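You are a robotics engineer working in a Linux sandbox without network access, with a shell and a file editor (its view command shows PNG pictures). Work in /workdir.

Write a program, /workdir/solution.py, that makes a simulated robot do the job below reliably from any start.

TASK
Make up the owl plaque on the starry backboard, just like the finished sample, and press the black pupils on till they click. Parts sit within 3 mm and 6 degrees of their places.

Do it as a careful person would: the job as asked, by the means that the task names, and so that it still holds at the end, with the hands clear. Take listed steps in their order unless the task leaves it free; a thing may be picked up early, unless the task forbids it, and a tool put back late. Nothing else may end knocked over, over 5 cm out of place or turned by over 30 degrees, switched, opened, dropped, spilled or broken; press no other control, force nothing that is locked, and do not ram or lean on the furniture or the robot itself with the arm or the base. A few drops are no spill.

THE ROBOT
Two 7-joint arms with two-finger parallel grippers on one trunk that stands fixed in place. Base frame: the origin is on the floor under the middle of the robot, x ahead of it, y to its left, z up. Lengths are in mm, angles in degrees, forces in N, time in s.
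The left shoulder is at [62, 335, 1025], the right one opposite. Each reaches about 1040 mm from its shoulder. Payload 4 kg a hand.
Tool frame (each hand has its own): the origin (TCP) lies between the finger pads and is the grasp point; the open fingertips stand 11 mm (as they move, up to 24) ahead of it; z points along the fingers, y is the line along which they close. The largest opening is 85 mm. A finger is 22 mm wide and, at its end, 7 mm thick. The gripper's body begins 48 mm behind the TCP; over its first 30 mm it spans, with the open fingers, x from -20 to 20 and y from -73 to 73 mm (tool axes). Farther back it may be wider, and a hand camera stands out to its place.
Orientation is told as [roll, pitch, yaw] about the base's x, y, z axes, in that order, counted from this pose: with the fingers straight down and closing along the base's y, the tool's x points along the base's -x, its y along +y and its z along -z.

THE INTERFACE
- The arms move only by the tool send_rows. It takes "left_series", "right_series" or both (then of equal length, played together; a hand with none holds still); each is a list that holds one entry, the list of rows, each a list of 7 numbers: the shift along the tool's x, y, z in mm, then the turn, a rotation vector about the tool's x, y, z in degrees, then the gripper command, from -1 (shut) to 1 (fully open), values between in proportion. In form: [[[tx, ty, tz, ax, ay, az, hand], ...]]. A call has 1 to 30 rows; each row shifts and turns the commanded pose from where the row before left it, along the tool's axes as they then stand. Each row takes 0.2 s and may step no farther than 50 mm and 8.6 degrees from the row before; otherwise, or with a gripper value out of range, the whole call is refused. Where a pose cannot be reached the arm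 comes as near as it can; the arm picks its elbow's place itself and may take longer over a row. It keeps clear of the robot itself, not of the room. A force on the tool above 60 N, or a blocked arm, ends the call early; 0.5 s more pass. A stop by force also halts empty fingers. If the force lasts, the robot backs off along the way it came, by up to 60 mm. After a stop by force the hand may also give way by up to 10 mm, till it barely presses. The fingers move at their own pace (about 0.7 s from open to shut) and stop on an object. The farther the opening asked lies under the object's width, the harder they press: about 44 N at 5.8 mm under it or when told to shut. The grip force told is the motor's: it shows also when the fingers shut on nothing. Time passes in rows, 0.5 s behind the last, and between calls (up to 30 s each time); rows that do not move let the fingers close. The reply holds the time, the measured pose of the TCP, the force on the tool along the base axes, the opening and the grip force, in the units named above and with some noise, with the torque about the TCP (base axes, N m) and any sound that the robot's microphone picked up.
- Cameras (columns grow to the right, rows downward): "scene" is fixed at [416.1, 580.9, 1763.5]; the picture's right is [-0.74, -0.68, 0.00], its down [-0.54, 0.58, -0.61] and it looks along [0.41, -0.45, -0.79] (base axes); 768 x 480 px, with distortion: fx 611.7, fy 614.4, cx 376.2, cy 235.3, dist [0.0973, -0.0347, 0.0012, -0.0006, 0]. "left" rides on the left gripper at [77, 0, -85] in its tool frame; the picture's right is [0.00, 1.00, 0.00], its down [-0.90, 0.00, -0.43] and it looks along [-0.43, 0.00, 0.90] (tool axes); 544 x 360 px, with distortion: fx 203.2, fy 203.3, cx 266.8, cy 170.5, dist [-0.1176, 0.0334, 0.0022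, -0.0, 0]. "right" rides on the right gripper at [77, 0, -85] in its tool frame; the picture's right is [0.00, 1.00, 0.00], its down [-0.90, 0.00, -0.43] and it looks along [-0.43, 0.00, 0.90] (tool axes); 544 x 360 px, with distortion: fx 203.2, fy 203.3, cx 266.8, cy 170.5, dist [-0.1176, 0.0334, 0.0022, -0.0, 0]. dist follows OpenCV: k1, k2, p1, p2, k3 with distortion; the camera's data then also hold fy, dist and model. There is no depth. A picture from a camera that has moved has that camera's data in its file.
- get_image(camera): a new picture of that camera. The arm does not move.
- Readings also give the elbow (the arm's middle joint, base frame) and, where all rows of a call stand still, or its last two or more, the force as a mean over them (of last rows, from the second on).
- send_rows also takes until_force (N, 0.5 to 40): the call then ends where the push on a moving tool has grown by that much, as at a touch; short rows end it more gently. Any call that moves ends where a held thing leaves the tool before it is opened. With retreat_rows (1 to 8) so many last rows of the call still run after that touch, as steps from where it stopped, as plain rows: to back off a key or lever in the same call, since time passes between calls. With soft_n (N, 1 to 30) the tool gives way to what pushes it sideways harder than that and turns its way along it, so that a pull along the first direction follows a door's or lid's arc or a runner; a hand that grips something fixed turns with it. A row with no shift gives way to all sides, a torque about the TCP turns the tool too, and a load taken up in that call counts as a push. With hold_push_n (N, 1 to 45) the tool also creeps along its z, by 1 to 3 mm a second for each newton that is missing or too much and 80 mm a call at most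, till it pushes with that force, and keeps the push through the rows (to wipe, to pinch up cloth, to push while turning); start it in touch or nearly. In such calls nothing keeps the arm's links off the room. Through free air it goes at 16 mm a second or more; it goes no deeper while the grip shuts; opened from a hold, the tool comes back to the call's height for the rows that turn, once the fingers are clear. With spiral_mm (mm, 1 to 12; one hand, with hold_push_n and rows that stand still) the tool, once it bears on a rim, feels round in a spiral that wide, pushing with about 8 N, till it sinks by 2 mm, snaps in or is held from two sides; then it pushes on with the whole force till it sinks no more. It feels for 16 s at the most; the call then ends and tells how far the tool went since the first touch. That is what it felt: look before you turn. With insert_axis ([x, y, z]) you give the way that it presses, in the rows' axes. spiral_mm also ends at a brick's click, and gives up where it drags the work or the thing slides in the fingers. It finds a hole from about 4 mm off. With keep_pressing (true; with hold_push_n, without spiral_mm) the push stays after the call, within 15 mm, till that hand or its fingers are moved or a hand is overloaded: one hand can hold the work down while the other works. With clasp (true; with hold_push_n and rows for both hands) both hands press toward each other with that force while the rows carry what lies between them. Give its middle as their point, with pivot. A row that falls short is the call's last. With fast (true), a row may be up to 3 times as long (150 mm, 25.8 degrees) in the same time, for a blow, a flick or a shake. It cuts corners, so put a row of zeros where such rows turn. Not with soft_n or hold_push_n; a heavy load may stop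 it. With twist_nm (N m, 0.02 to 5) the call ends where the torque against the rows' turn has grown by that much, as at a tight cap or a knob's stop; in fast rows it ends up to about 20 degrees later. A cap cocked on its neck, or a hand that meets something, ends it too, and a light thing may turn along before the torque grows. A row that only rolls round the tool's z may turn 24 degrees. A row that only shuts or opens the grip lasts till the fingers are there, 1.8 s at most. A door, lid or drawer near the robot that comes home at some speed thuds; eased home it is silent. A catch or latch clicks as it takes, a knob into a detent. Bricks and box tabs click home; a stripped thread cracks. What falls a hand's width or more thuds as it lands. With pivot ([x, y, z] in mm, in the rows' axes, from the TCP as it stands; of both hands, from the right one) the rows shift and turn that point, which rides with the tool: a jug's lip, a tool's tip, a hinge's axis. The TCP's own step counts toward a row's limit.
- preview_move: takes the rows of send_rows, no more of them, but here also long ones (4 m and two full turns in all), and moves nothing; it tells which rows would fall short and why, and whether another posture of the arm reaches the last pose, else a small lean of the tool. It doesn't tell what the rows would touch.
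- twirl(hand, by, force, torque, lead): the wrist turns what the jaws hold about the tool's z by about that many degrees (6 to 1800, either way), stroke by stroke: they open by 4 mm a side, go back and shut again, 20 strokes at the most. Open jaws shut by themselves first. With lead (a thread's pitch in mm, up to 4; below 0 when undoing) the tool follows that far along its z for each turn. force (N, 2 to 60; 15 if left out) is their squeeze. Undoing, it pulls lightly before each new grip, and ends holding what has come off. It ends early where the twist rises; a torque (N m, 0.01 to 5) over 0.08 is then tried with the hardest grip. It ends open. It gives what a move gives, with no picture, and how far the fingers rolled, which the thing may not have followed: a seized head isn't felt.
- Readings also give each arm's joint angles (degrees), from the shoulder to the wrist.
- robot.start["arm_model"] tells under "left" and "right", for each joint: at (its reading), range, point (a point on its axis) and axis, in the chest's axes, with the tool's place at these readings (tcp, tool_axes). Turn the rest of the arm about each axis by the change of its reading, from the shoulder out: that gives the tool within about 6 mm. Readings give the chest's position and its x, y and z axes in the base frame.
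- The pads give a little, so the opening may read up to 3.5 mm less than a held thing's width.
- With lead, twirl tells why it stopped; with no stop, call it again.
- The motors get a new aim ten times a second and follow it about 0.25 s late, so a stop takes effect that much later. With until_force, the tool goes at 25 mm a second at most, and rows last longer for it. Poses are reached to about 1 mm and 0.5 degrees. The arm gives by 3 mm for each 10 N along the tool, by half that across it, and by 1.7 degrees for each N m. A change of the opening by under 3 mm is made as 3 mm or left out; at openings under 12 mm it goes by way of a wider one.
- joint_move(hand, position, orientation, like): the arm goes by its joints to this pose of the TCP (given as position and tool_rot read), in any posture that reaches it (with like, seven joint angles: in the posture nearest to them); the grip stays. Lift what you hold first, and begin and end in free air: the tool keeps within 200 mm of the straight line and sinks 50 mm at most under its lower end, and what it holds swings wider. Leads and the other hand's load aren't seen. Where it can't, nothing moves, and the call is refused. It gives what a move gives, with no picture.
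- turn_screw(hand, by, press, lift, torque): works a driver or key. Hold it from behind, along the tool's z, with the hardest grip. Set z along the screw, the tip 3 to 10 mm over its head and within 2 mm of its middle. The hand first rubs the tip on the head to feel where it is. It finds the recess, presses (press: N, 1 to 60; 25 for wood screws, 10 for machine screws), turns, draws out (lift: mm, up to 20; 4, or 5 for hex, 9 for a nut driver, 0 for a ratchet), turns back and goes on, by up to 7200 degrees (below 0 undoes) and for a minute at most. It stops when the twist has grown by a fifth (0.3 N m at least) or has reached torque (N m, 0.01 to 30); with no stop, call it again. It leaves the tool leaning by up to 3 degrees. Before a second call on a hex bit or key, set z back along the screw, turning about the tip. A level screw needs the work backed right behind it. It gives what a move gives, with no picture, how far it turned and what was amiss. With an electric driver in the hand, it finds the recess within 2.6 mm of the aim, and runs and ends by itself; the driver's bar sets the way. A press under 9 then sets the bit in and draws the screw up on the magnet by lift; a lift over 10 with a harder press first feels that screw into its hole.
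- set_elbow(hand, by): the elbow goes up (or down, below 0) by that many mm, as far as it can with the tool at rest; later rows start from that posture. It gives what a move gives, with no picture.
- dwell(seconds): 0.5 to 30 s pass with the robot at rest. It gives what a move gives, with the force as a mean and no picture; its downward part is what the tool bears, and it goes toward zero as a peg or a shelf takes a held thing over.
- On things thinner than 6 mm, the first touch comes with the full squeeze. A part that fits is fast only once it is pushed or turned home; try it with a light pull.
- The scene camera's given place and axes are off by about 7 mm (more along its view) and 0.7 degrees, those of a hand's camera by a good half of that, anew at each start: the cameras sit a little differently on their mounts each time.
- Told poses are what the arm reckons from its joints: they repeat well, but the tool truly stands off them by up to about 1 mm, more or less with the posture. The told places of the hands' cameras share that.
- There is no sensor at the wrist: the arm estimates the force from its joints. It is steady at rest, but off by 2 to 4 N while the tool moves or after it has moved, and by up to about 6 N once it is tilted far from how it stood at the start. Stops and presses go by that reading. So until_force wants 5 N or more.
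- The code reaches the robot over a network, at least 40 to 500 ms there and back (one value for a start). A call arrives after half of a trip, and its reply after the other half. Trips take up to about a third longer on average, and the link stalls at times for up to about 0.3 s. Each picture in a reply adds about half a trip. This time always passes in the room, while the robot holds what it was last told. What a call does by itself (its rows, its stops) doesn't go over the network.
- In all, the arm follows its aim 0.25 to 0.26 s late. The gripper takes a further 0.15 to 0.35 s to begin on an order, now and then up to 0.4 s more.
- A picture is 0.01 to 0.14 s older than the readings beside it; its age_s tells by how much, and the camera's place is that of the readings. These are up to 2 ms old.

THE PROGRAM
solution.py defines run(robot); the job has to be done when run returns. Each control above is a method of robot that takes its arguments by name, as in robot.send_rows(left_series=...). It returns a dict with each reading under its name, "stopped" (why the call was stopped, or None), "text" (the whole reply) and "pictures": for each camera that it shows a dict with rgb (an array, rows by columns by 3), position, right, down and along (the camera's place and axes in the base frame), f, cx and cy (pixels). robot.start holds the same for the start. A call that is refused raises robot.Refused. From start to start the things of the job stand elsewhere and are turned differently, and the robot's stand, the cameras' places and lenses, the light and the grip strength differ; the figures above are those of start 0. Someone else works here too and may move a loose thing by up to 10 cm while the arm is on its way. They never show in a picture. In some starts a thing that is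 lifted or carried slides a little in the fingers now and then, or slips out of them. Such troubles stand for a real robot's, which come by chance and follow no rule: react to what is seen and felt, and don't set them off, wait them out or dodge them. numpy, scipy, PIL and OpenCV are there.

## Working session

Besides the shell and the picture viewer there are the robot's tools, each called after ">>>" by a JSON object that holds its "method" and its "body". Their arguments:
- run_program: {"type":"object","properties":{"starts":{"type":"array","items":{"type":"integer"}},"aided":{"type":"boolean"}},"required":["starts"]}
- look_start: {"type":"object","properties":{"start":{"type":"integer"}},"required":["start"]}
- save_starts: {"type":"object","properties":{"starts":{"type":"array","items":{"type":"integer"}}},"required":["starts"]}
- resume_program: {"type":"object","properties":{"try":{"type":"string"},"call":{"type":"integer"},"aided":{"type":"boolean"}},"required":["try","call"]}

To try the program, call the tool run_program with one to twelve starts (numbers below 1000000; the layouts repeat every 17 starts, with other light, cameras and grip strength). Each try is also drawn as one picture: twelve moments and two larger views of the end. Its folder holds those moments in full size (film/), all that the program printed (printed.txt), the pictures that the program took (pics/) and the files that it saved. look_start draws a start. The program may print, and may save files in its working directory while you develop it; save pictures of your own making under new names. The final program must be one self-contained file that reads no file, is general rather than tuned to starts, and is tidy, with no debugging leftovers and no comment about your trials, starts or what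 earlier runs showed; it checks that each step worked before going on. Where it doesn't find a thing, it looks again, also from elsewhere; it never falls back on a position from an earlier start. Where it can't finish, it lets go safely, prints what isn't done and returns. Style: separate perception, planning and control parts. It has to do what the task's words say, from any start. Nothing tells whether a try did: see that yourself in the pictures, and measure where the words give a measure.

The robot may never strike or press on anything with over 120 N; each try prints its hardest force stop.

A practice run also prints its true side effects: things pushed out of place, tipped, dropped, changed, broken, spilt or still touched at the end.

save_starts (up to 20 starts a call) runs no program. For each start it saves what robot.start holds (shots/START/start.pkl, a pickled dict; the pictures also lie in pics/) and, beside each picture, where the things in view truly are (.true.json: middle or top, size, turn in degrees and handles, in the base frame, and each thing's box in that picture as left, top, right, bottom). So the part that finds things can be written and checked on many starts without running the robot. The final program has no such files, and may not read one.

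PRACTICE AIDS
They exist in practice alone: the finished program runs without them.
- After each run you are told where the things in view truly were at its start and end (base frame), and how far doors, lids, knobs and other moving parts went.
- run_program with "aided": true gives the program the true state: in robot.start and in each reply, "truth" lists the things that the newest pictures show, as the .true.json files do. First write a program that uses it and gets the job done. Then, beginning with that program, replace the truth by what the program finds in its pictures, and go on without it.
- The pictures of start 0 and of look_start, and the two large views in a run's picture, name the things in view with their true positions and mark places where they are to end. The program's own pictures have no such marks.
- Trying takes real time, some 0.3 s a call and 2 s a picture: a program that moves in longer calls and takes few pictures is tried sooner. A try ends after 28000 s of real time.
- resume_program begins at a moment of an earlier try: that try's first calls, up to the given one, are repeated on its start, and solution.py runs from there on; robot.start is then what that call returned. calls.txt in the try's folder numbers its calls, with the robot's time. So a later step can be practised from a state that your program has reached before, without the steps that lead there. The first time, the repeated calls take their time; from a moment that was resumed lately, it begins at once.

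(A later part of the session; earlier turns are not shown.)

View /workdir/v/s0.png

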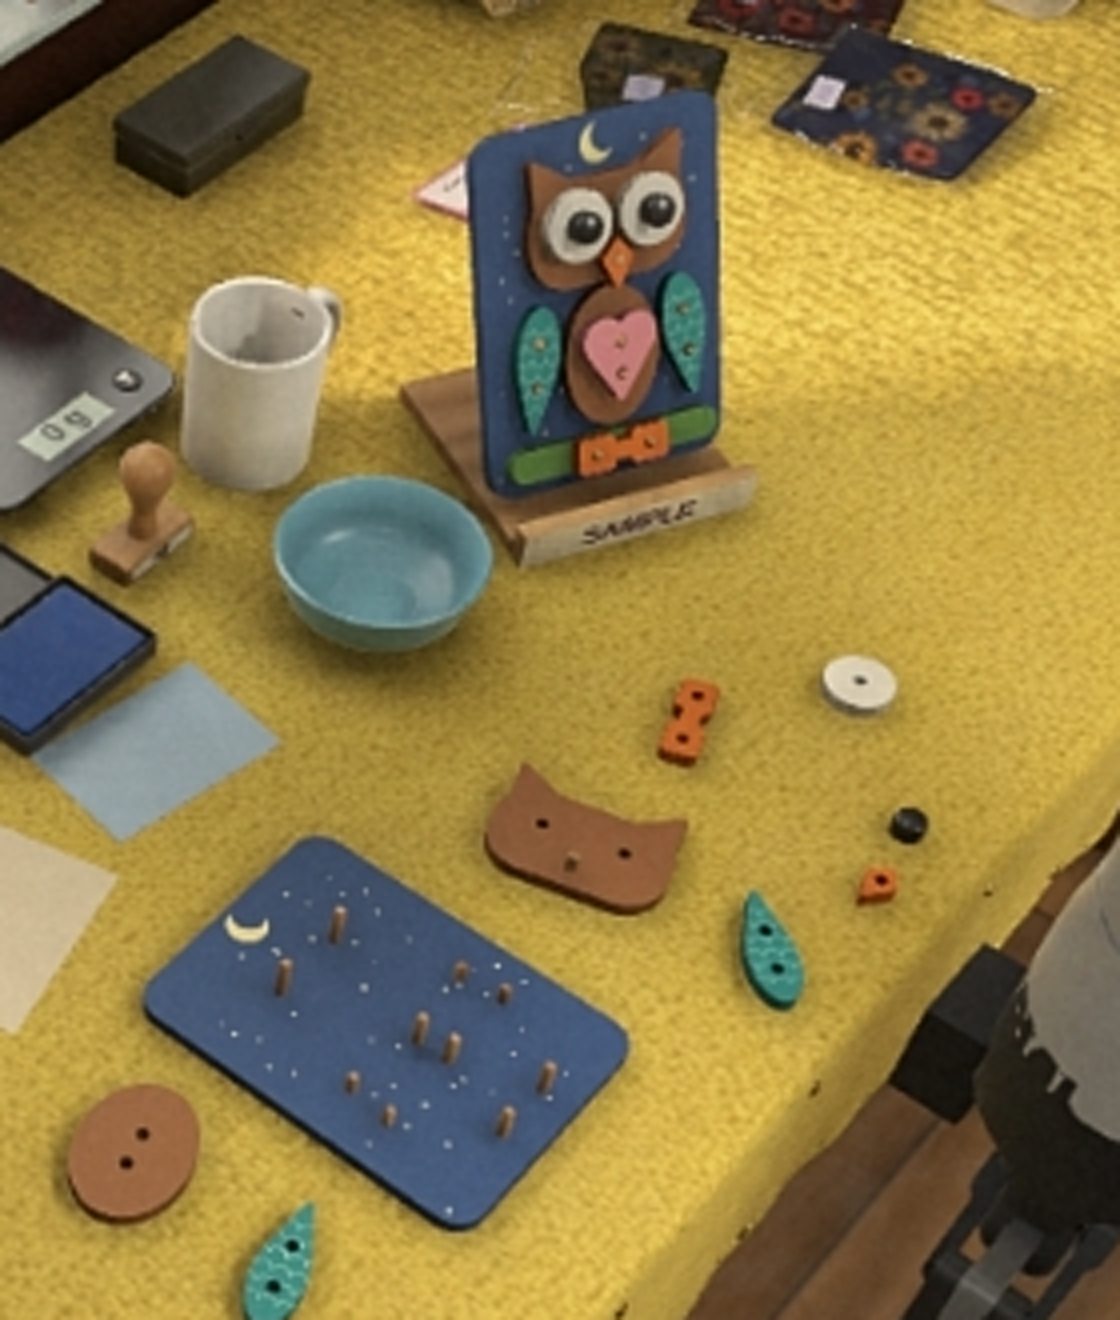

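View /workdir/v/m0.png

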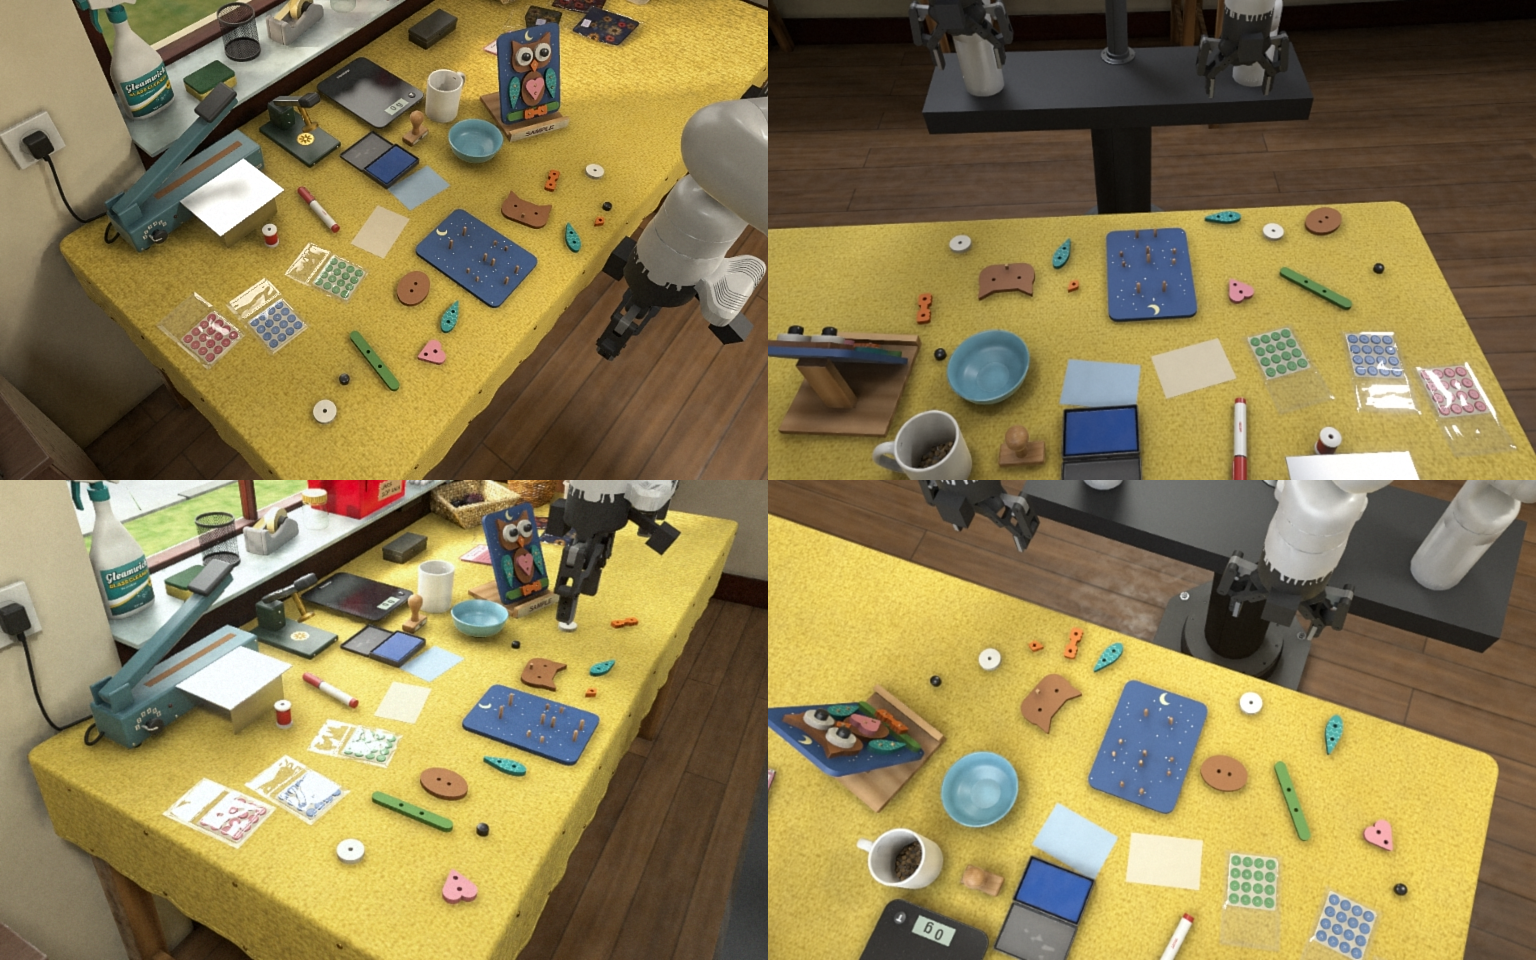

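View /workdir/v/m12.png

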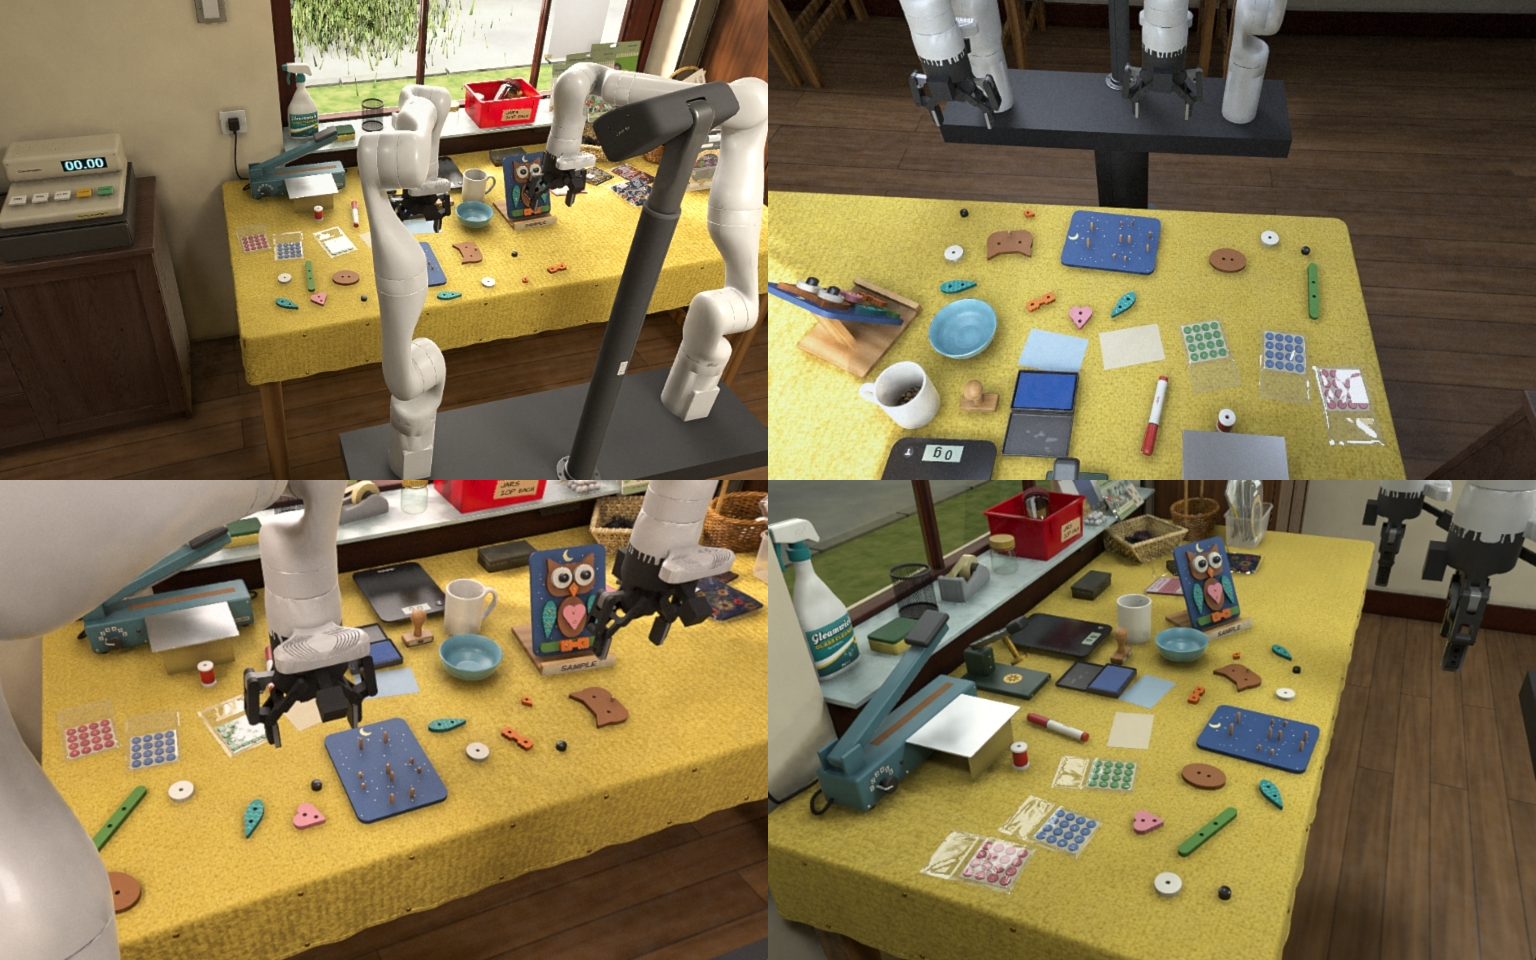

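>>> {"method": "look_start", "body": {"start": 3}}

```text
t: 0.0
left_position: [453.8, 75.3, 1097.8]
left_tool_rot: [0.1, 0.0, 0.0]
left_wrist_force: [0.0, 0.0, 0.0]
left_torque: [0.0, 0.0, 0.0]
left_grip_width: 85.1
left_grip_force: 0.1
left_joint angles: [20.6, 23.0, -19.7, 69.5, 7.6, 88.8, 140.9]
left_elbow: [214.1, 277.9, 1413.1]
right_position: [437.9, -321.2, 1056.9]
right_tool_rot: [0.0, 0.0, 0.0]
right_wrist_force: [0.0, 0.0, 0.0]
right_torque: [0.0, 0.0, 0.0]
right_grip_width: 85.1
right_grip_force: 0.0
right_joint angles: [-51.7, 36.8, -91.7, 92.0, 36.8, 89.4, 139.1]
right_elbow: [204.0, -531.1, 1366.2]
chest position: [-0.1, -0.3, 1024.9]
chest axes: [[1.0, -0.0002, 0.0], [0.0002, 1.0, 0.0], [0.0, 0.0, 1.0]]
pictures: runs/002_start3/pics/000_scene.png, runs/002_start3/pics/000_right.png, runs/002_start3/pics/000_left.png
```

View /workdir/runs/002_start3/pics/000_scene.png

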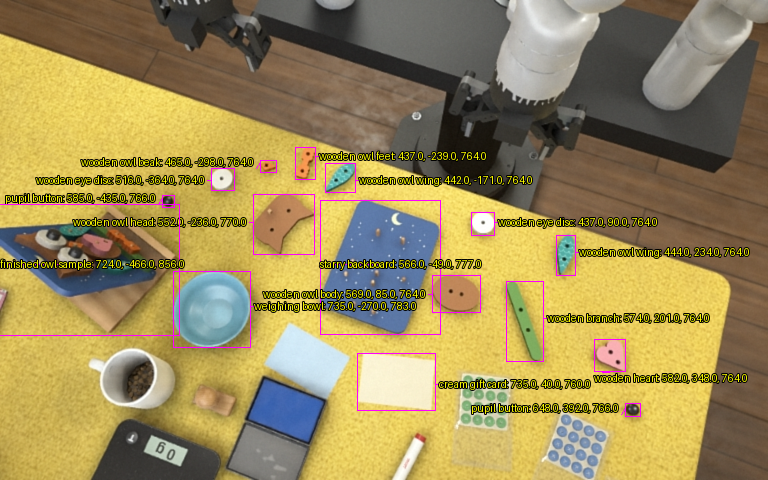

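```bash
cd /workdir; python3 -c "
import json
for s in (15,16):
    t=json.load(open(f'shots/{s}/pics/000_scene.true.json'))
    print('start',s)
    for x in t['things']: print('  ',x['name'],x['centre'],x['yaw'])
import pickle
for s in range(17):
    d=pickle.load(open(f'shots/{s}/start.pkl','rb'))
    print(s,[ (d['pictures'][c]['f'],d['pictures'][c]['cx'],d['pictures'][c]['cy'],list(d['pictures'][c]['dist'])) for c in ('left','right')][0], d['left_joint angles'], d['right_joint angles'])
"
```

```text
start 15
   starry backboard [653.0, 32.0, 777.0] -93.0
   wooden branch [673.0, 305.0, 764.0] 66.0
   wooden owl body [716.0, 180.0, 764.0] -96.0
   wooden owl head [740.0, -171.0, 770.0] -39.0
   wooden owl wing [598.0, 185.0, 764.0] -142.0
   wooden owl wing [673.0, -313.0, 764.0] -134.0
   wooden owl feet [803.0, -68.0, 764.0] 88.0
   wooden heart [765.0, 320.0, 764.0] -71.0
   wooden owl beak [766.0, -263.0, 764.0] -16.0
   wooden eye disc [697.0, 427.0, 764.0] 171.0
   wooden eye disc [634.0, -135.0, 764.0] -80.0
   pupil button [619.0, 413.0, 766.0] -86.0
   pupil button [629.0, -245.0, 766.0] 125.0
start 16
   starry backboard [600.0, 80.0, 777.0] -90.0
   wooden branch [687.0, 436.0, 764.0] -92.0
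   wooden owl body [647.0, 224.0, 764.0] -72.0
   wooden owl head [654.0, -104.0, 770.0] 109.0
   wooden owl wing [644.0, 324.0, 764.0] 111.0
   wooden owl wing [544.0, -152.0, 764.0] -48.0
   wooden owl feet [582.0, -253.0, 764.0] 163.0
   wooden heart [456.0, 310.0, 764.0] -35.0
   wooden owl beak [526.0, -35.0, 764.0] 170.0
   wooden eye disc [556.0, 226.0, 764.0] 90.0
   wooden eye disc [462.0, 130.0, 764.0] 18.0
   pupil button [526.0, 498.0, 766.0] 22.0
   pupil button [623.0, -206.0, 766.0] 80.0
   finished owl sample [776.0, -350.0, 856.0] -117.0
   weighing bowl [785.0, -170.0, 783.0] -90.0
0 (203.2, 266.8, 170.5, [np.float64(-0.1176), np.float64(0.0334), np.float64(0.0022), np.float64(-0.0), np.float64(0.0)]) [20.2, 23.2, -20.0, 73.0, 7.9, 85.1, 140.7] [-41.7, 33.3, -81.6, 85.9, 32.9, 88.8, 141.1]
1 (203.2, 266.8, 170.5, [np.float64(-0.1176), np.float64(0.0334), np.float64(0.0022), np.float64(-0.0), np.float64(0.0)]) [-7.3, 27.8, -37.9, 82.2, 17.2, 75.9, 148.4] [-28.6, 30.8, -68.1, 80.1, 28.5, 87.6, 142.4]
2 (203.2, 266.8, 170.5, [np.float64(-0.1176), np.float64(0.0334), np.float64(0.0022), np.float64(-0.0), np.float64(0.0)]) [20.2, 24.0, -20.3, 76.6, 8.2, 80.8, 139.9] [-46.0, 37.8, -87.6, 91.8, 37.8, 87.1, 136.9]
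3 (203.2, 266.8, 170.5, [np.float64(-0.1176), np.float64(0.0334), np.float64(0.0022), np.float64(-0.0), np.float64(0.0)]) [20.6, 23.0, -19.7, 69.5, 7.6, 88.8, 140.9] [-51.7, 36.8, -91.7, 92.0, 36.8, 89.4, 139.1]
4 (203.2, 266.8, 170.5, [np.float64(-0.1176), np.float64(0.0334), np.float64(0.0022), np.float64(-0.0), np.float64(0.0)]) [7.0, 21.9, -32.4, 83.3, 11.8, 78.2, 140.1] [-47.6, 28.7, -82.4, 83.1, 28.6, 92.2, 147.5]
5 (203.2, 266.8, 170.5, [np.float64(-0.1176), np.float64(0.0334), np.float64(0.0022), np.float64(-0.0), np.float64(0.0)]) [-16.8, 29.6, -53.1, 80.0, 23.6, 81.8, 144.1] [-18.1, 30.1, -54.6, 81.0, 24.4, 81.3, 143.6]
6 (203.2, 266.8, 170.5, [np.float64(-0.1176), np.float64(0.0334), np.float64(0.0022), np.float64(-0.0), np.float64(0.0)]) [18.9, 35.1, -21.5, 52.8, 12.2, 93.9, 144.1] [19.9, 31.2, 53.6, 75.2, -24.8, 85.4, -148.7]
7 (203.2, 266.8, 170.5, [np.float64(-0.1176), np.float64(0.0334), np.float64(0.0022), np.float64(-0.0), np.float64(0.0)]) [7.8, 34.7, -32.7, 69.9, 18.2, 80.3, 141.2] [-42.4, 30.1, -79.5, 83.1, 29.6, 90.7, 145.1]
8 (203.2, 266.8, 170.5, [np.float64(-0.1176), np.float64(0.0334), np.float64(0.0022), np.float64(-0.0), np.float64(0.0)]) [15.7, 35.2, -25.8, 59.2, 14.6, 88.2, 142.4] [-44.1, 38.1, -86.2, 91.7, 38.1, 86.3, 136.0]
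9 (203.2, 266.8, 170.5, [np.float64(-0.1176), np.float64(0.0334), np.float64(0.0022), np.float64(-0.0), np.float64(0.0)]) [12.6, 36.1, -29.1, 66.4, 16.9, 81.4, 140.5] [-50.8, 37.0, -91.1, 92.0, 37.1, 89.0, 138.6]
10 (203.2, 266.8, 170.5, [np.float64(-0.1176), np.float64(0.0334), np.float64(0.0022), np.float64(-0.0), np.float64(0.0)]) [1.9, 32.3, -36.7, 72.2, 18.9, 81.3, 142.9] [-33.8, 35.0, -78.3, 82.0, 34.1, 89.9, 137.8]
11 (203.2, 266.8, 170.5, [np.float64(-0.1176), np.float64(0.0334), np.float64(0.0022), np.float64(-0.0), np.float64(0.0)]) [39.3, 17.2, -5.1, 83.8, 1.5, 79.1, 135.5] [-46.9, 28.8, -81.8, 82.9, 28.5, 92.2, 147.4]
12 (203.2, 266.8, 170.5, [np.float64(-0.1176), np.float64(0.0334), np.float64(0.0022), np.float64(-0.0), np.float64(0.0)]) [-23.5, 11.1, -49.4, 90.5, 8.4, 82.4, 153.5] [-0.5, 20.3, -40.4, 80.3, 13.0, 84.2, 140.6]
13 (203.2, 266.8, 170.5, [np.float64(-0.1176), np.float64(0.0334), np.float64(0.0022), np.float64(-0.0), np.float64(0.0)]) [2.1, 21.7, -37.7, 84.8, 13.4, 77.8, 139.5] [-23.2, 28.1, -56.4, 83.6, 23.4, 80.7, 146.2]
14 (203.2, 266.8, 170.5, [np.float64(-0.1176), np.float64(0.0334), np.float64(0.0022), np.float64(-0.0), np.float64(0.0)]) [20.9, 24.3, -18.6, 80.2, 7.7, 76.8, 140.4] [26.6, 23.9, 51.1, 92.4, -19.3, 72.9, -152.2]
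15 (203.2, 266.8, 170.5, [np.float64(-0.1176), np.float64(0.0334), np.float64(0.0022), np.float64(-0.0), np.float64(0.0)]) [-36.4, 27.2, -84.5, 89.3, 27.1, 88.1, 131.7] [-17.8, 30.5, -53.0, 84.0, 24.5, 77.7, 143.4]
16 (203.2, 266.8, 170.5, [np.float64(-0.1176), np.float64(0.0334), np.float64(0.0022), np.float64(-0.0), np.float64(0.0)]) [-9.0, 19.9, -48.2, 83.9, 14.8, 82.8, 140.6] [-16.3, 30.7, -55.0, 77.9, 24.8, 83.9, 142.7]
```

```bash
cd /workdir; cat > lib0.py <<'EOF'
import numpy as np, pickle, time, os
from scipy.spatial.transform import Rotation as Rot
R0=np.diag([-1.,1,-1])
def rpy2R(r): return Rot.from_euler('xyz',r,degrees=True).as_matrix()@R0
def R2rpy(R): return Rot.from_matrix(R@R0).as_euler('xyz',degrees=True)
def toolR(yaw,tilt=0): return (Rot.from_euler('z',yaw,degrees=True)*Rot.from_euler('y',tilt,degrees=True)).as_matrix()@R0
class X:
    def __init__(s,robot):
        s.r=robot; s.last=robot.start; s.log=[]; s.g={'left':1,'right':1}
        s.cmd={h:s.pose(h) for h in('left','right')}
    def pose(s,h): return np.array(s.last[h+'_position']),rpy2R(s.last[h+'_tool_rot'])
    def rows(s,p0,Ra,p1,Rb,g,step=40,astep=8):
        rv=Rot.from_matrix(Ra.T@Rb).as_rotvec(degrees=True)
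        n=max(1,int(np.ceil(max(np.linalg.norm(p1-p0)/step,np.linalg.norm(rv)/astep))))
        out=[];R=Ra
        for i in range(n):
            out.append([*map(float,R.T@(p1-p0)/n),*map(float,rv/n),g]); R=R@Rot.from_rotvec(rv/n,degrees=True).as_matrix()
        return out
    def send(s,h,rows,**k):
        for i in range(0,len(rows),30):
            s.last=s.r.send_rows(**{h+'_series':[rows[i:i+30]]},**k)
            if s.last['stopped']: print('STOP',s.last['stopped']); break
        return s.last
    def move(s,h,p,R,base='cmd',step=40,**k):
        p=np.array(p,float)
        p0,Ra=s.cmd[h] if base=='cmd' else s.pose(h)
        s.send(h,s.rows(p0,Ra,p,R,s.g[h],step),**k); s.cmd[h]=(p,R)
        if s.last['stopped']: s.cmd[h]=s.pose(h)
        q,Rq=s.pose(h)
        print(h,'to',np.round(p,1),'err',np.round(q-p,2),np.round(Rot.from_matrix(Rq@R.T).as_rotvec(degrees=True),2),'F',s.last[h+'_wrist_force'],'q',s.last[h+'_joint angles'],'t',s.last['t'],list(s.last.get('pictures',{})))
    def pic(s,h,tag=''):
        r=s.r.get_image(camera=h); s.log.append((tag,h,r)); return r
    def save(s,n='log.pkl'): pickle.dump(s.log,open(n,'wb'))
EOF
cat > exp1.py <<'EOF'
def run(robot):
    print(os.getcwd(), os.path.exists('/workdir/lib0.py'), [a for a in dir(robot) if a[0]!='_'])
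    x=X(robot); T=robot.start['truth']; print(T[:2])
    t0=time.time()
    x.move('left',[454,330,1050],toolR(0))
    print(x.last['text']); print(x.last.keys(), time.time()-t0)
    r=x.pic('right','first'); print(r['text'],r.keys(), time.time()-t0)
    x.move('right',[516,-22,1000],toolR(0))
    x.pic('right','board')
    x.move('right',[590,-22,850],toolR(0)); x.pic('right','board')
    x.move('right',[630,-22,820],toolR(0)); x.pic('right','board')
    x.move('right',[550,-22,820],toolR(0)); x.pic('right','board')
    x.move('right',[516,-22,850],toolR(0)); x.pic('right','board')
    print(robot.preview_move(right_series=[[[0,0,0,0,0,90,1]]])['text'])
    print(robot.preview_move(right_series=[[[0,0,0,0,0,-90,1]]])['text'])
    print(robot.preview_move(right_series=[[[-300,0,0,0,0,0,1]]]))
    x.save()
EOF
cat lib0.py exp1.py > solution.py
```

```text
(no output)
```

>>> {"method": "run_program", "body": {"starts": [2], "aided": true}}

```text
start 2: the program ran to its end; ended at 15 s after 15 calls; force stops 0; side effects: none; picture: runs/003_start2/film.png
truly, at the start (base frame, mm): starry backboard middle [516.0, -22.0, 777.0], turned -89.0 degrees; wooden branch middle [579.0, 277.0, 764.0], turned 3.0 degrees; wooden owl body middle [567.0, 198.0, 764.0], turned 87.0 degrees; wooden owl head middle [555.0, -181.0, 770.0], turned 97.0 degrees; wooden owl wing middle [506.0, 108.0, 764.0], turned 95.0 degrees; wooden owl wing middle [465.0, -262.0, 764.0], turned -19.0 degrees; wooden owl feet middle [482.0, -463.0, 764.0], turned -129.0 degrees; wooden heart middle [462.0, 360.0, 764.0], turned 44.0 degrees; wooden owl beak middle [457.0, -164.0, 764.0], turned 155.0 degrees; wooden eye disc middle [611.0, 388.0, 764.0], turned -144.0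 degrees; wooden eye disc middle [579.0, -385.0, 764.0], turned 159.0 degrees; pupil button middle [476.0, 253.0, 766.0], turned -24.0 degrees; pupil button middle [641.0, -253.0, 766.0], turned -139.0 degrees; weighing bowl middle [735.0, -270.0, 783.0], turned -90.0 degrees; finished owl sample middle [735.0, -463.0, 856.0], turned -110.0 degrees; cream gift card middle [735.0, 40.0, 760.0], turned -76.0 degrees
truly, at the end (base frame, mm): starry backboard middle [516.0, -22.0, 777.0], turned -89.0 degrees; wooden branch middle [579.0, 277.0, 764.0], turned 3.0 degrees; wooden owl body middle [567.0, 198.0, 764.0], turned 87.0 degrees; wooden owl head middle [555.0, -181.0, 770.0], turned 97.0 degrees; wooden owl wing middle [506.0, 108.0, 764.0], turned 95.0 degrees; wooden owl wing middle [465.0, -262.0, 764.0], turned -19.0 degrees; wooden owl feet middle [482.0, -463.0, 764.0], turned -129.0 degrees; wooden heart middle [462.0, 360.0, 764.0], turned 44.0 degrees; wooden owl beak middle [457.0, -164.0, 764.0], turned 155.0 degrees; wooden eye disc middle [611.0, 388.0, 764.0], turned -144.0 degrees; wooden eye disc middle [579.0, -385.0, 764.0], turned 159.0 degrees; pupil button middle [476.0, 253.0, 766.0], turned -24.0 degrees; pupil button middle [641.0, -253.0, 766.0], turned -139.0 degrees; cream gift card middle [735.0, 40.0, 760.0], turned -76.0 degrees; blue gift card middle [755.0, -105.0, 760.0], turned -99.0 degrees; bag of carded green buttons middle [742.0, 185.0, 765.0], turned -76.0 degrees
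0 mm and 0.0 degrees; no clear posture reaches the last pose from here; it does with the tool turned by [21.0, -21.0, 0.0] degrees about the base axes)', 'truth': [{'name': 'starry backboard', 'centre': [516.0, -22.0, 777.0], 'size': [150.0, 200.0, 34.0], 'yaw': -89.0, 'tilt': 0, 'foot_top_z': [760.0, 793.0]}, {'name': 'wooden branch', 'centre': [579.0, 277.0, 764.0], 'size': [132.0, 18.0, 9.0], 'yaw': 3.0, 'tilt': 0, 'foot_top_z': [760.0, 769.0]}, {'name': 'wooden owl body', 'centre': [567.0, 198.0, 764.0], 'size': [58.0, 78.0, 9.0], 'yaw': 87.0, 'tilt': 0, 'foot_top_z': [760.0, 769.0]}, {'name': 'wooden owl head', 'centre': [555.0, -181.0, 770.0], 'size': [96.0, 71.0, 20.0], 'yaw': 97.0, 'tilt': 0, 'foot_top_z': [760.0, 780.0]}, {'name': 'wooden owl wing', 'centre': [506.0, 108.0, 764.0], 'size': [26.0, 70.0, 9.0], 'yaw': 95.0, 'tilt': 0, 'foot_top_z': [760.0, 769.0]}, {'name': 'wooden owl wing', 'centre': [465.0, -262.0, 764.0], 'size': [26.0, 70.0, 9.0], 'yaw': -19.0, 'tilt': 0, 'foot_top_z': [760.0, 769.0]}, {'name': 'wooden owl feet', 'centre': [482.0, -463.0, 764.0], 'size': [57.0, 21.0, 9.0], 'yaw': -129.0, 'tilt': 0, 'foot_top_z': [760.0, 769.0]}, {'name': 'wooden heart', 'centre': [462.0, 360.0, 764.0], 'size': [45.0, 47.0, 9.0], 'yaw': 44.0, 'tilt': 0, 'foot_top_z': [760.0, 769.0]}, {'name': 'wooden owl beak', 'centre': [457.0, -164.0, 764.0], 'size': [18.0, 26.0, 9.0], 'yaw': 155.0, 'tilt': 0, 'foot_top_z': [760.0, 769.0]}, {'name': 'wooden eye disc', 'centre': [611.0, 388.0, 764.0], 'size': [38.0, 38.0, 9.0], 'yaw': -144.0, 'tilt': 0, 'foot_top_z': [760.0, 769.0]}, {'name': 'wooden eye disc', 'centre': [579.0, -385.0, 764.0], 'size': [38.0, 38.0, 9.0], 'yaw': 159.0, 'tilt': 0, 'foot_top_z': [760.0, 769.0]}, {'name': 'pupil button', 'centre': [476.0, 253.0, 766.0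], 'size': [18.0, 18.0, 12.0], 'yaw': -24.0, 'tilt': 0, 'foot_top_z': [760.0, 772.0]}, {'name': 'pupil button', 'centre': [641.0, -253.0, 766.0], 'size': [18.0, 18.0, 12.0], 'yaw': -139.0, 'tilt': 0, 'foot_top_z': [760.0, 772.0]}, {'name': 'cream gift card', 'centre': [735.0, 40.0, 760.0], 'size': [115.0, 76.0, 1.0], 'yaw': -76.0, 'tilt': 0, 'foot_top_z': [760.0, 761.0]}, {'name': 'blue gift card', 'centre': [755.0, -105.0, 760.0], 'size': [115.0, 76.0, 1.0], 'yaw': -99.0, 'tilt': 0, 'foot_top_z': [760.0, 761.0]}, {'name': 'bag of carded green buttons', 'centre': [742.0, 185.0, 765.0], 'size': [90.0, 140.0, 10.0], 'yaw': -76.0, 'tilt': 0, 'foot_top_z': [760.0, 770.0]}], 'pictures': {}}
```

```bash
cd /workdir; ls -R runs/003_start2; cut -c1-700 runs/003_start2/printed.txt; cat runs/003_start2/calls.txt | cut -c1-200
```

```text
runs/003_start2:
calls.txt
film
film.png
log.pkl
pics
printed.txt
solution.py

runs/003_start2/film:
00_0s.png
01_0s.png
02_5s.png
03_5s.png
04_5s.png
05_5s.png
06_11s.png
07_11s.png
08_11s.png
09_11s.png
10_15s.png
11_15s.png

runs/003_start2/pics:
000_left.json
000_left.png
000_right.json
000_right.png
000_scene.json
000_scene.png
002_right.json
002_right.png
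005_right.json
005_right.png
007_right.json
007_right.png
009_right.json
009_right.png
012_right.json
012_right.png
014_right.json
014_right.png
/workdir/runs/003_start2 True ['Refused', 'start']
[{'name': 'starry backboard', 'centre': [516.0, -22.0, 777.0], 'size': [150.0, 200.0, 34.0], 'yaw': -89.0, 'tilt': 0, 'foot_top_z': [760.0, 793.0]}, {'name': 'wooden branch', 'centre': [579.0, 277.0, 764.0], 'size': [132.0, 18.0, 9.0], 'yaw': 3.0, 'tilt': 0, 'foot_top_z': [760.0, 769.0]}]
left to [ 454.  330. 1050.] err [-0.4  0.6  0.4] [-0.1  0.  -0.1] F [-0.2, 0.6, -0.3] q [-15.8, 13.3, -19.6, 91.4, 4.4, 76.1, 175.7] t 2.2 []
t: 2.2
left_position: [453.6, 330.6, 1050.4]
left_tool_rot: [-0.1, 0.0, -0.1]
left_wrist_force: [-0.2, 0.6, -0.3]
left_torque: [0.02, -0.13, -0.06]
left_grip_width: 85.1
left_grip_force: 0.1
left_joint angles: [-15.8, 13.3, -19.6, 91.4, 4.4, 76.1, 175.7]
left_elbow: [148.9, 361.1, 1435.0]
right_position: [452.6, -300.7, 1039.9]
right_tool_rot: [0.0, 0.0, 0.1]
right_wrist_force: [0.5, -0.6, -1.6]
right_torque: [-0.02, 0.02, -0.03]
right_grip_width: 85.1
right_grip_force: 0.1
right_joint angles: [-46.0, 37.8, -87.6, 91.8, 37.8, 87.1, 136.9]
right_elbow: [227.0, -520.1, 1360.7]
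left joints allow a turn about the tool's z of: [0.0, -360.0]
chest position: [0.1, -0.0, 1024.9]
chest axes: [[1.0, 0.0, 0.0], [0.0, 1.0, 0.0], [0.0, 0.0, 1.0]]
dict_keys(['stopped', 'text', 't', 'left_position', 'left_tool_rot', 'left_wrist_force', 'left_torque', 'left_grip_width', 'left_grip_force', 'left_joint angles', 'left_elbow', 'right_position', 'right_tool_rot', 'right_wrist_force', 'right_torque', 'right_grip_width', 'right_grip_force', 'right_joint angles', 'right_elbow', "left joints allow a turn about the tool's z of", 'chest position', 'chest axes', 'truth', 'pictures']) 3.335062026977539
taken dict_keys(['stopped', 'text', 'taken', 'truth', 'pictures']) 4.9877026081085205
right to [ 516.  -22. 1000.] err [-0.1  0.3 -0.5] [-0.1  0.1  0.1] F [0.7, -0.1, -1.3] q [6.6, 49.8, -67.0, 64.3, 44.7, 90.8, 117.4] t 5.3 []
right to [590. -22. 850.] err [0.2 0.5 0.3] [-0.   0.1  0.2] F [0.5, -2.0, -1.3] q [7.6, 64.2, -60.5, 61.7, 52.8, 79.5, 121.3] t 7.7 []
right to [630. -22. 820.] err [-0.1  0.6 -0.4] [-0.   0.2  0.1] F [-1.8, -2.0, -0.4] q [9.8, 69.4, -58.5, 52.4, 53.9, 80.2, 127.1] t 9.4 []
right to [550. -22. 820.] err [ 0.2  0.2 -0.5] [-0.1 -0.3  0.1] F [1.4, -0.9, -1.2] q [5.9, 63.5, -60.5, 73.5, 55.0, 72.7, 113.2] t 11.1 []
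right to [516. -22. 850.] err [0.2 0.2 0.2] [ 0.  -0.1  0.1] F [-0.2, -1.3, -0.6] q [5.0, 59.0, -62.1, 78.7, 52.4, 73.0, 110.0] t 13.0 []
every row is in reach
right hand would fall short: row 1 (row 1: joint 7 at its end (1 is at the shoulder); short by 1.0 mm and 12.0 degrees; another posture of the arm reaches the last pose)
{'stopped': None, 'text': 'right hand would fall short: row 1 (row 1: joint 4 at its end (1 is at the shoulder); short by 101.0 mm and 0.0 degrees; no clear posture reaches the last pose from here; it does with the tool turned by [21.0, -21.0, 0.0] degrees about the base axes)', 'right hand would fall short': 'row 1 (row 1: joint 4 at its end (1 is at the shoulder); short by 101.0 mm and 0.0 degrees; no clear posture reaches the last pose from here; it does with the tool turned by [21.0, -21.0, 0.0] degrees about the base axes)', 'truth': [{'name': 'starry backboard', 'centre': [516.0, -22.0, 777.0], 'size': [150.0, 200.0, 34.0], 'yaw': -89.0, 'tilt': 0, 'foot_top_z': [760.0, 793.0]}, {'name
1 2.2 s send_rows
2 2.6 s get_image
3 5.3 s send_rows
4 5.6 s get_image
5 7.7 s send_rows
6 8.0 s get_image
7 9.4 s send_rows
8 9.8 s get_image
9 11.1 s send_rows
10 11.4 s get_image
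11 13.0 s send_rows
12 13.3 s get_image
13 13.8 s preview_move
14 14.1 s preview_move
15 14.4 s preview_move
```

```bash
cd /workdir; python3 -c "
import pickle,cv2,numpy as np
L=pickle.load(open('runs/003_start2/log.pkl','rb'))
ims=[cv2.resize(r['pictures'][h]['rgb'][...,::-1],None,fx=1.5,fy=1.5,interpolation=cv2.INTER_CUBIC) for t,h,r in L]
print({k:v for k,v in L[-1][2]['pictures']['right'].items() if k!='rgb'})
cv2.imwrite('v/a.png',np.vstack([np.hstack(ims[2:4]),np.hstack(ims[4:6])]))
"
```

```text
{'position': array([439.9, -21.3, 933.1]), 'right': array([-2.7e-03,  1.0e+00, -7.0e-04]), 'down': array([0.9023, 0.0027, 0.431 ]), 'along': array([ 4.310e-01,  6.000e-04, -9.023e-01]), 'f': 203.2, 'cx': 266.8, 'cy': 170.5, 'fy': 203.3, 'dist': array([-0.1176,  0.0334,  0.0022, -0.    ,  0.    ]), 'model': 'radial', 'age_s': 0.04}
```

View /workdir/v/a.png

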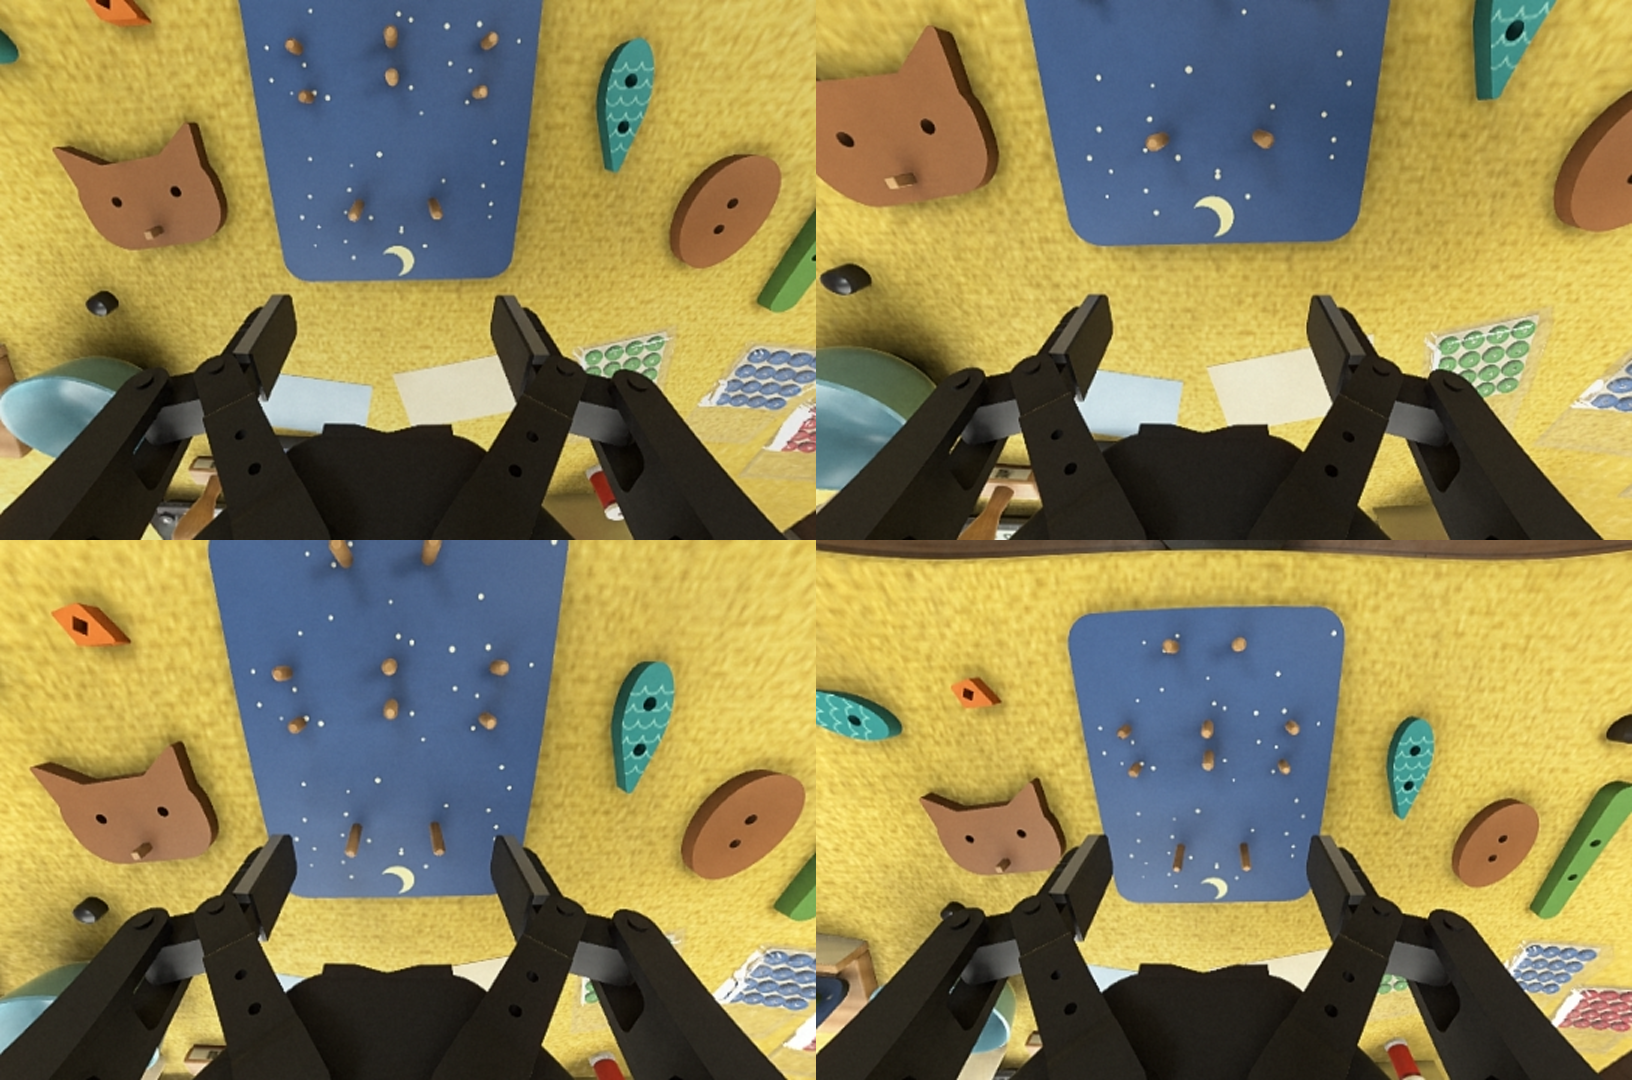

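```bash
cd /workdir; cat > exp2.py <<'EOF'
CAM=np.array([77,0,-85.])
class Y(X):
    def go(s,h,p,yaw,tilt=0):
        y0=s.yaw[h]; t0=s.tilt[h]; p0=s.cmd[h][0]; p=np.array(p,float)
        n=max(1,int(np.ceil(max(np.linalg.norm(p-p0)/40,(abs(yaw-y0)+abs(tilt-t0))/8))))
        rows=[];pp,Rp=s.cmd[h]
        for i in range(1,n+1):
            a=i/n; q=p0+(p-p0)*a; R=toolR(y0+(yaw-y0)*a,t0+(tilt-t0)*a)
            rows.append([*map(float,Rp.T@(q-pp)),*map(float,Rot.from_matrix(Rp.T@R).as_rotvec(degrees=True)),s.g[h]]); pp,Rp=q,R
        rows+= [[0,0,0,0,0,0,s.g[h]]]
        s.send(h,rows); s.cmd[h]=(pp,Rp); s.yaw[h]=yaw; s.tilt[h]=tilt
        q,Rq=s.pose(h)
        print(h,'to',np.round(p,1),yaw,tilt,'err',np.round(q-p,2),np.round(Rot.from_matrix(Rq@Rp.T).as_rotvec(degrees=True),2),'F',s.last[h+'_wrist_force'],'q',s.last[h+'_joint angles'],'t',s.last['t'])
        s.log.append(('move',h,{k:v for k,v in s.last.items() if k not in('truth','pictures')}))
    def cam(s,h,c,yaw,tilt=0,tag=''):
        s.go(h,np.array(c)-toolR(yaw,tilt)@CAM,yaw,tilt); s.pic(h,tag)
def run(robot):
    x=Y(robot); x.yaw={'left':0,'right':0}; x.tilt={'left':0,'right':0}
    x.go('left',[400,450,1050],60)
    B=np.array([516,-22,0])
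    for yaw in (0,-60,-120,-180,-240):
        for dz,tl in ((905,0),(960,20)):
            x.cam('right',B+[0,0,dz]+(toolR(yaw)@[20,0,0] if tl==0 else 0),yaw,tl,'board')
    for yaw in (-240,-120,0):
        for dx in (-50,50):
            x.cam('right',B+[dx,0,900],yaw,0,'board')
    for name,c in (('head',(555,-181)),('beak',(457,-164)),('wing',(465,-262)),('feet',(482,-463))):
        ys=(0,-90,-180,-270) if x.yaw['right']>-100 else (-270,-180,-90,0)
        for yaw in ys: x.cam('right',[*c,893],yaw,0,name)
    x.go('right',[560,-400,1000],0)
    x.go('right',[600,-420,930],-15,-45); x.pic('right','sample')
    x.go('right',[640,-430,900],-15,-45); x.pic('right','sample')
    x.go('right',[450,-450,1050],0)
    x.go('left',[450,300,950],0)
    for name,c in (('heart',(462,360)),('pupil',(476,253)),('eye',(611,388)),('branch',(579,277)),('body',(567,198)),('wing',(506,108))):
        ys=(0,90,180,270) if x.yaw['left']<100 else (270,180,90,0)
        for yaw in ys: x.cam('left',[*c,893],yaw,0,name)
    x.go('left',[506,108,900],0)
    for yaw in (0,60,120,180,240):
        for dz,tl in ((905,0),(960,20)):
            x.cam('left',B+[0,0,dz]+(toolR(yaw)@[20,0,0] if tl==0 else 0),yaw,tl,'board')
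    x.go('left',[450,300,950],180)
    for g in (0.5,0,-0.5,-0.8,-1):
        x.g['left']=g; x.send('left',[[0,0,0,0,0,0,g]]*3); print(g,x.last['left_grip_width'],x.last['left_grip_force']); x.pic('left','grip%g'%g)
    x.save()
EOF
cat lib0.py exp2.py > solution.py
```

```text
(no output)
```

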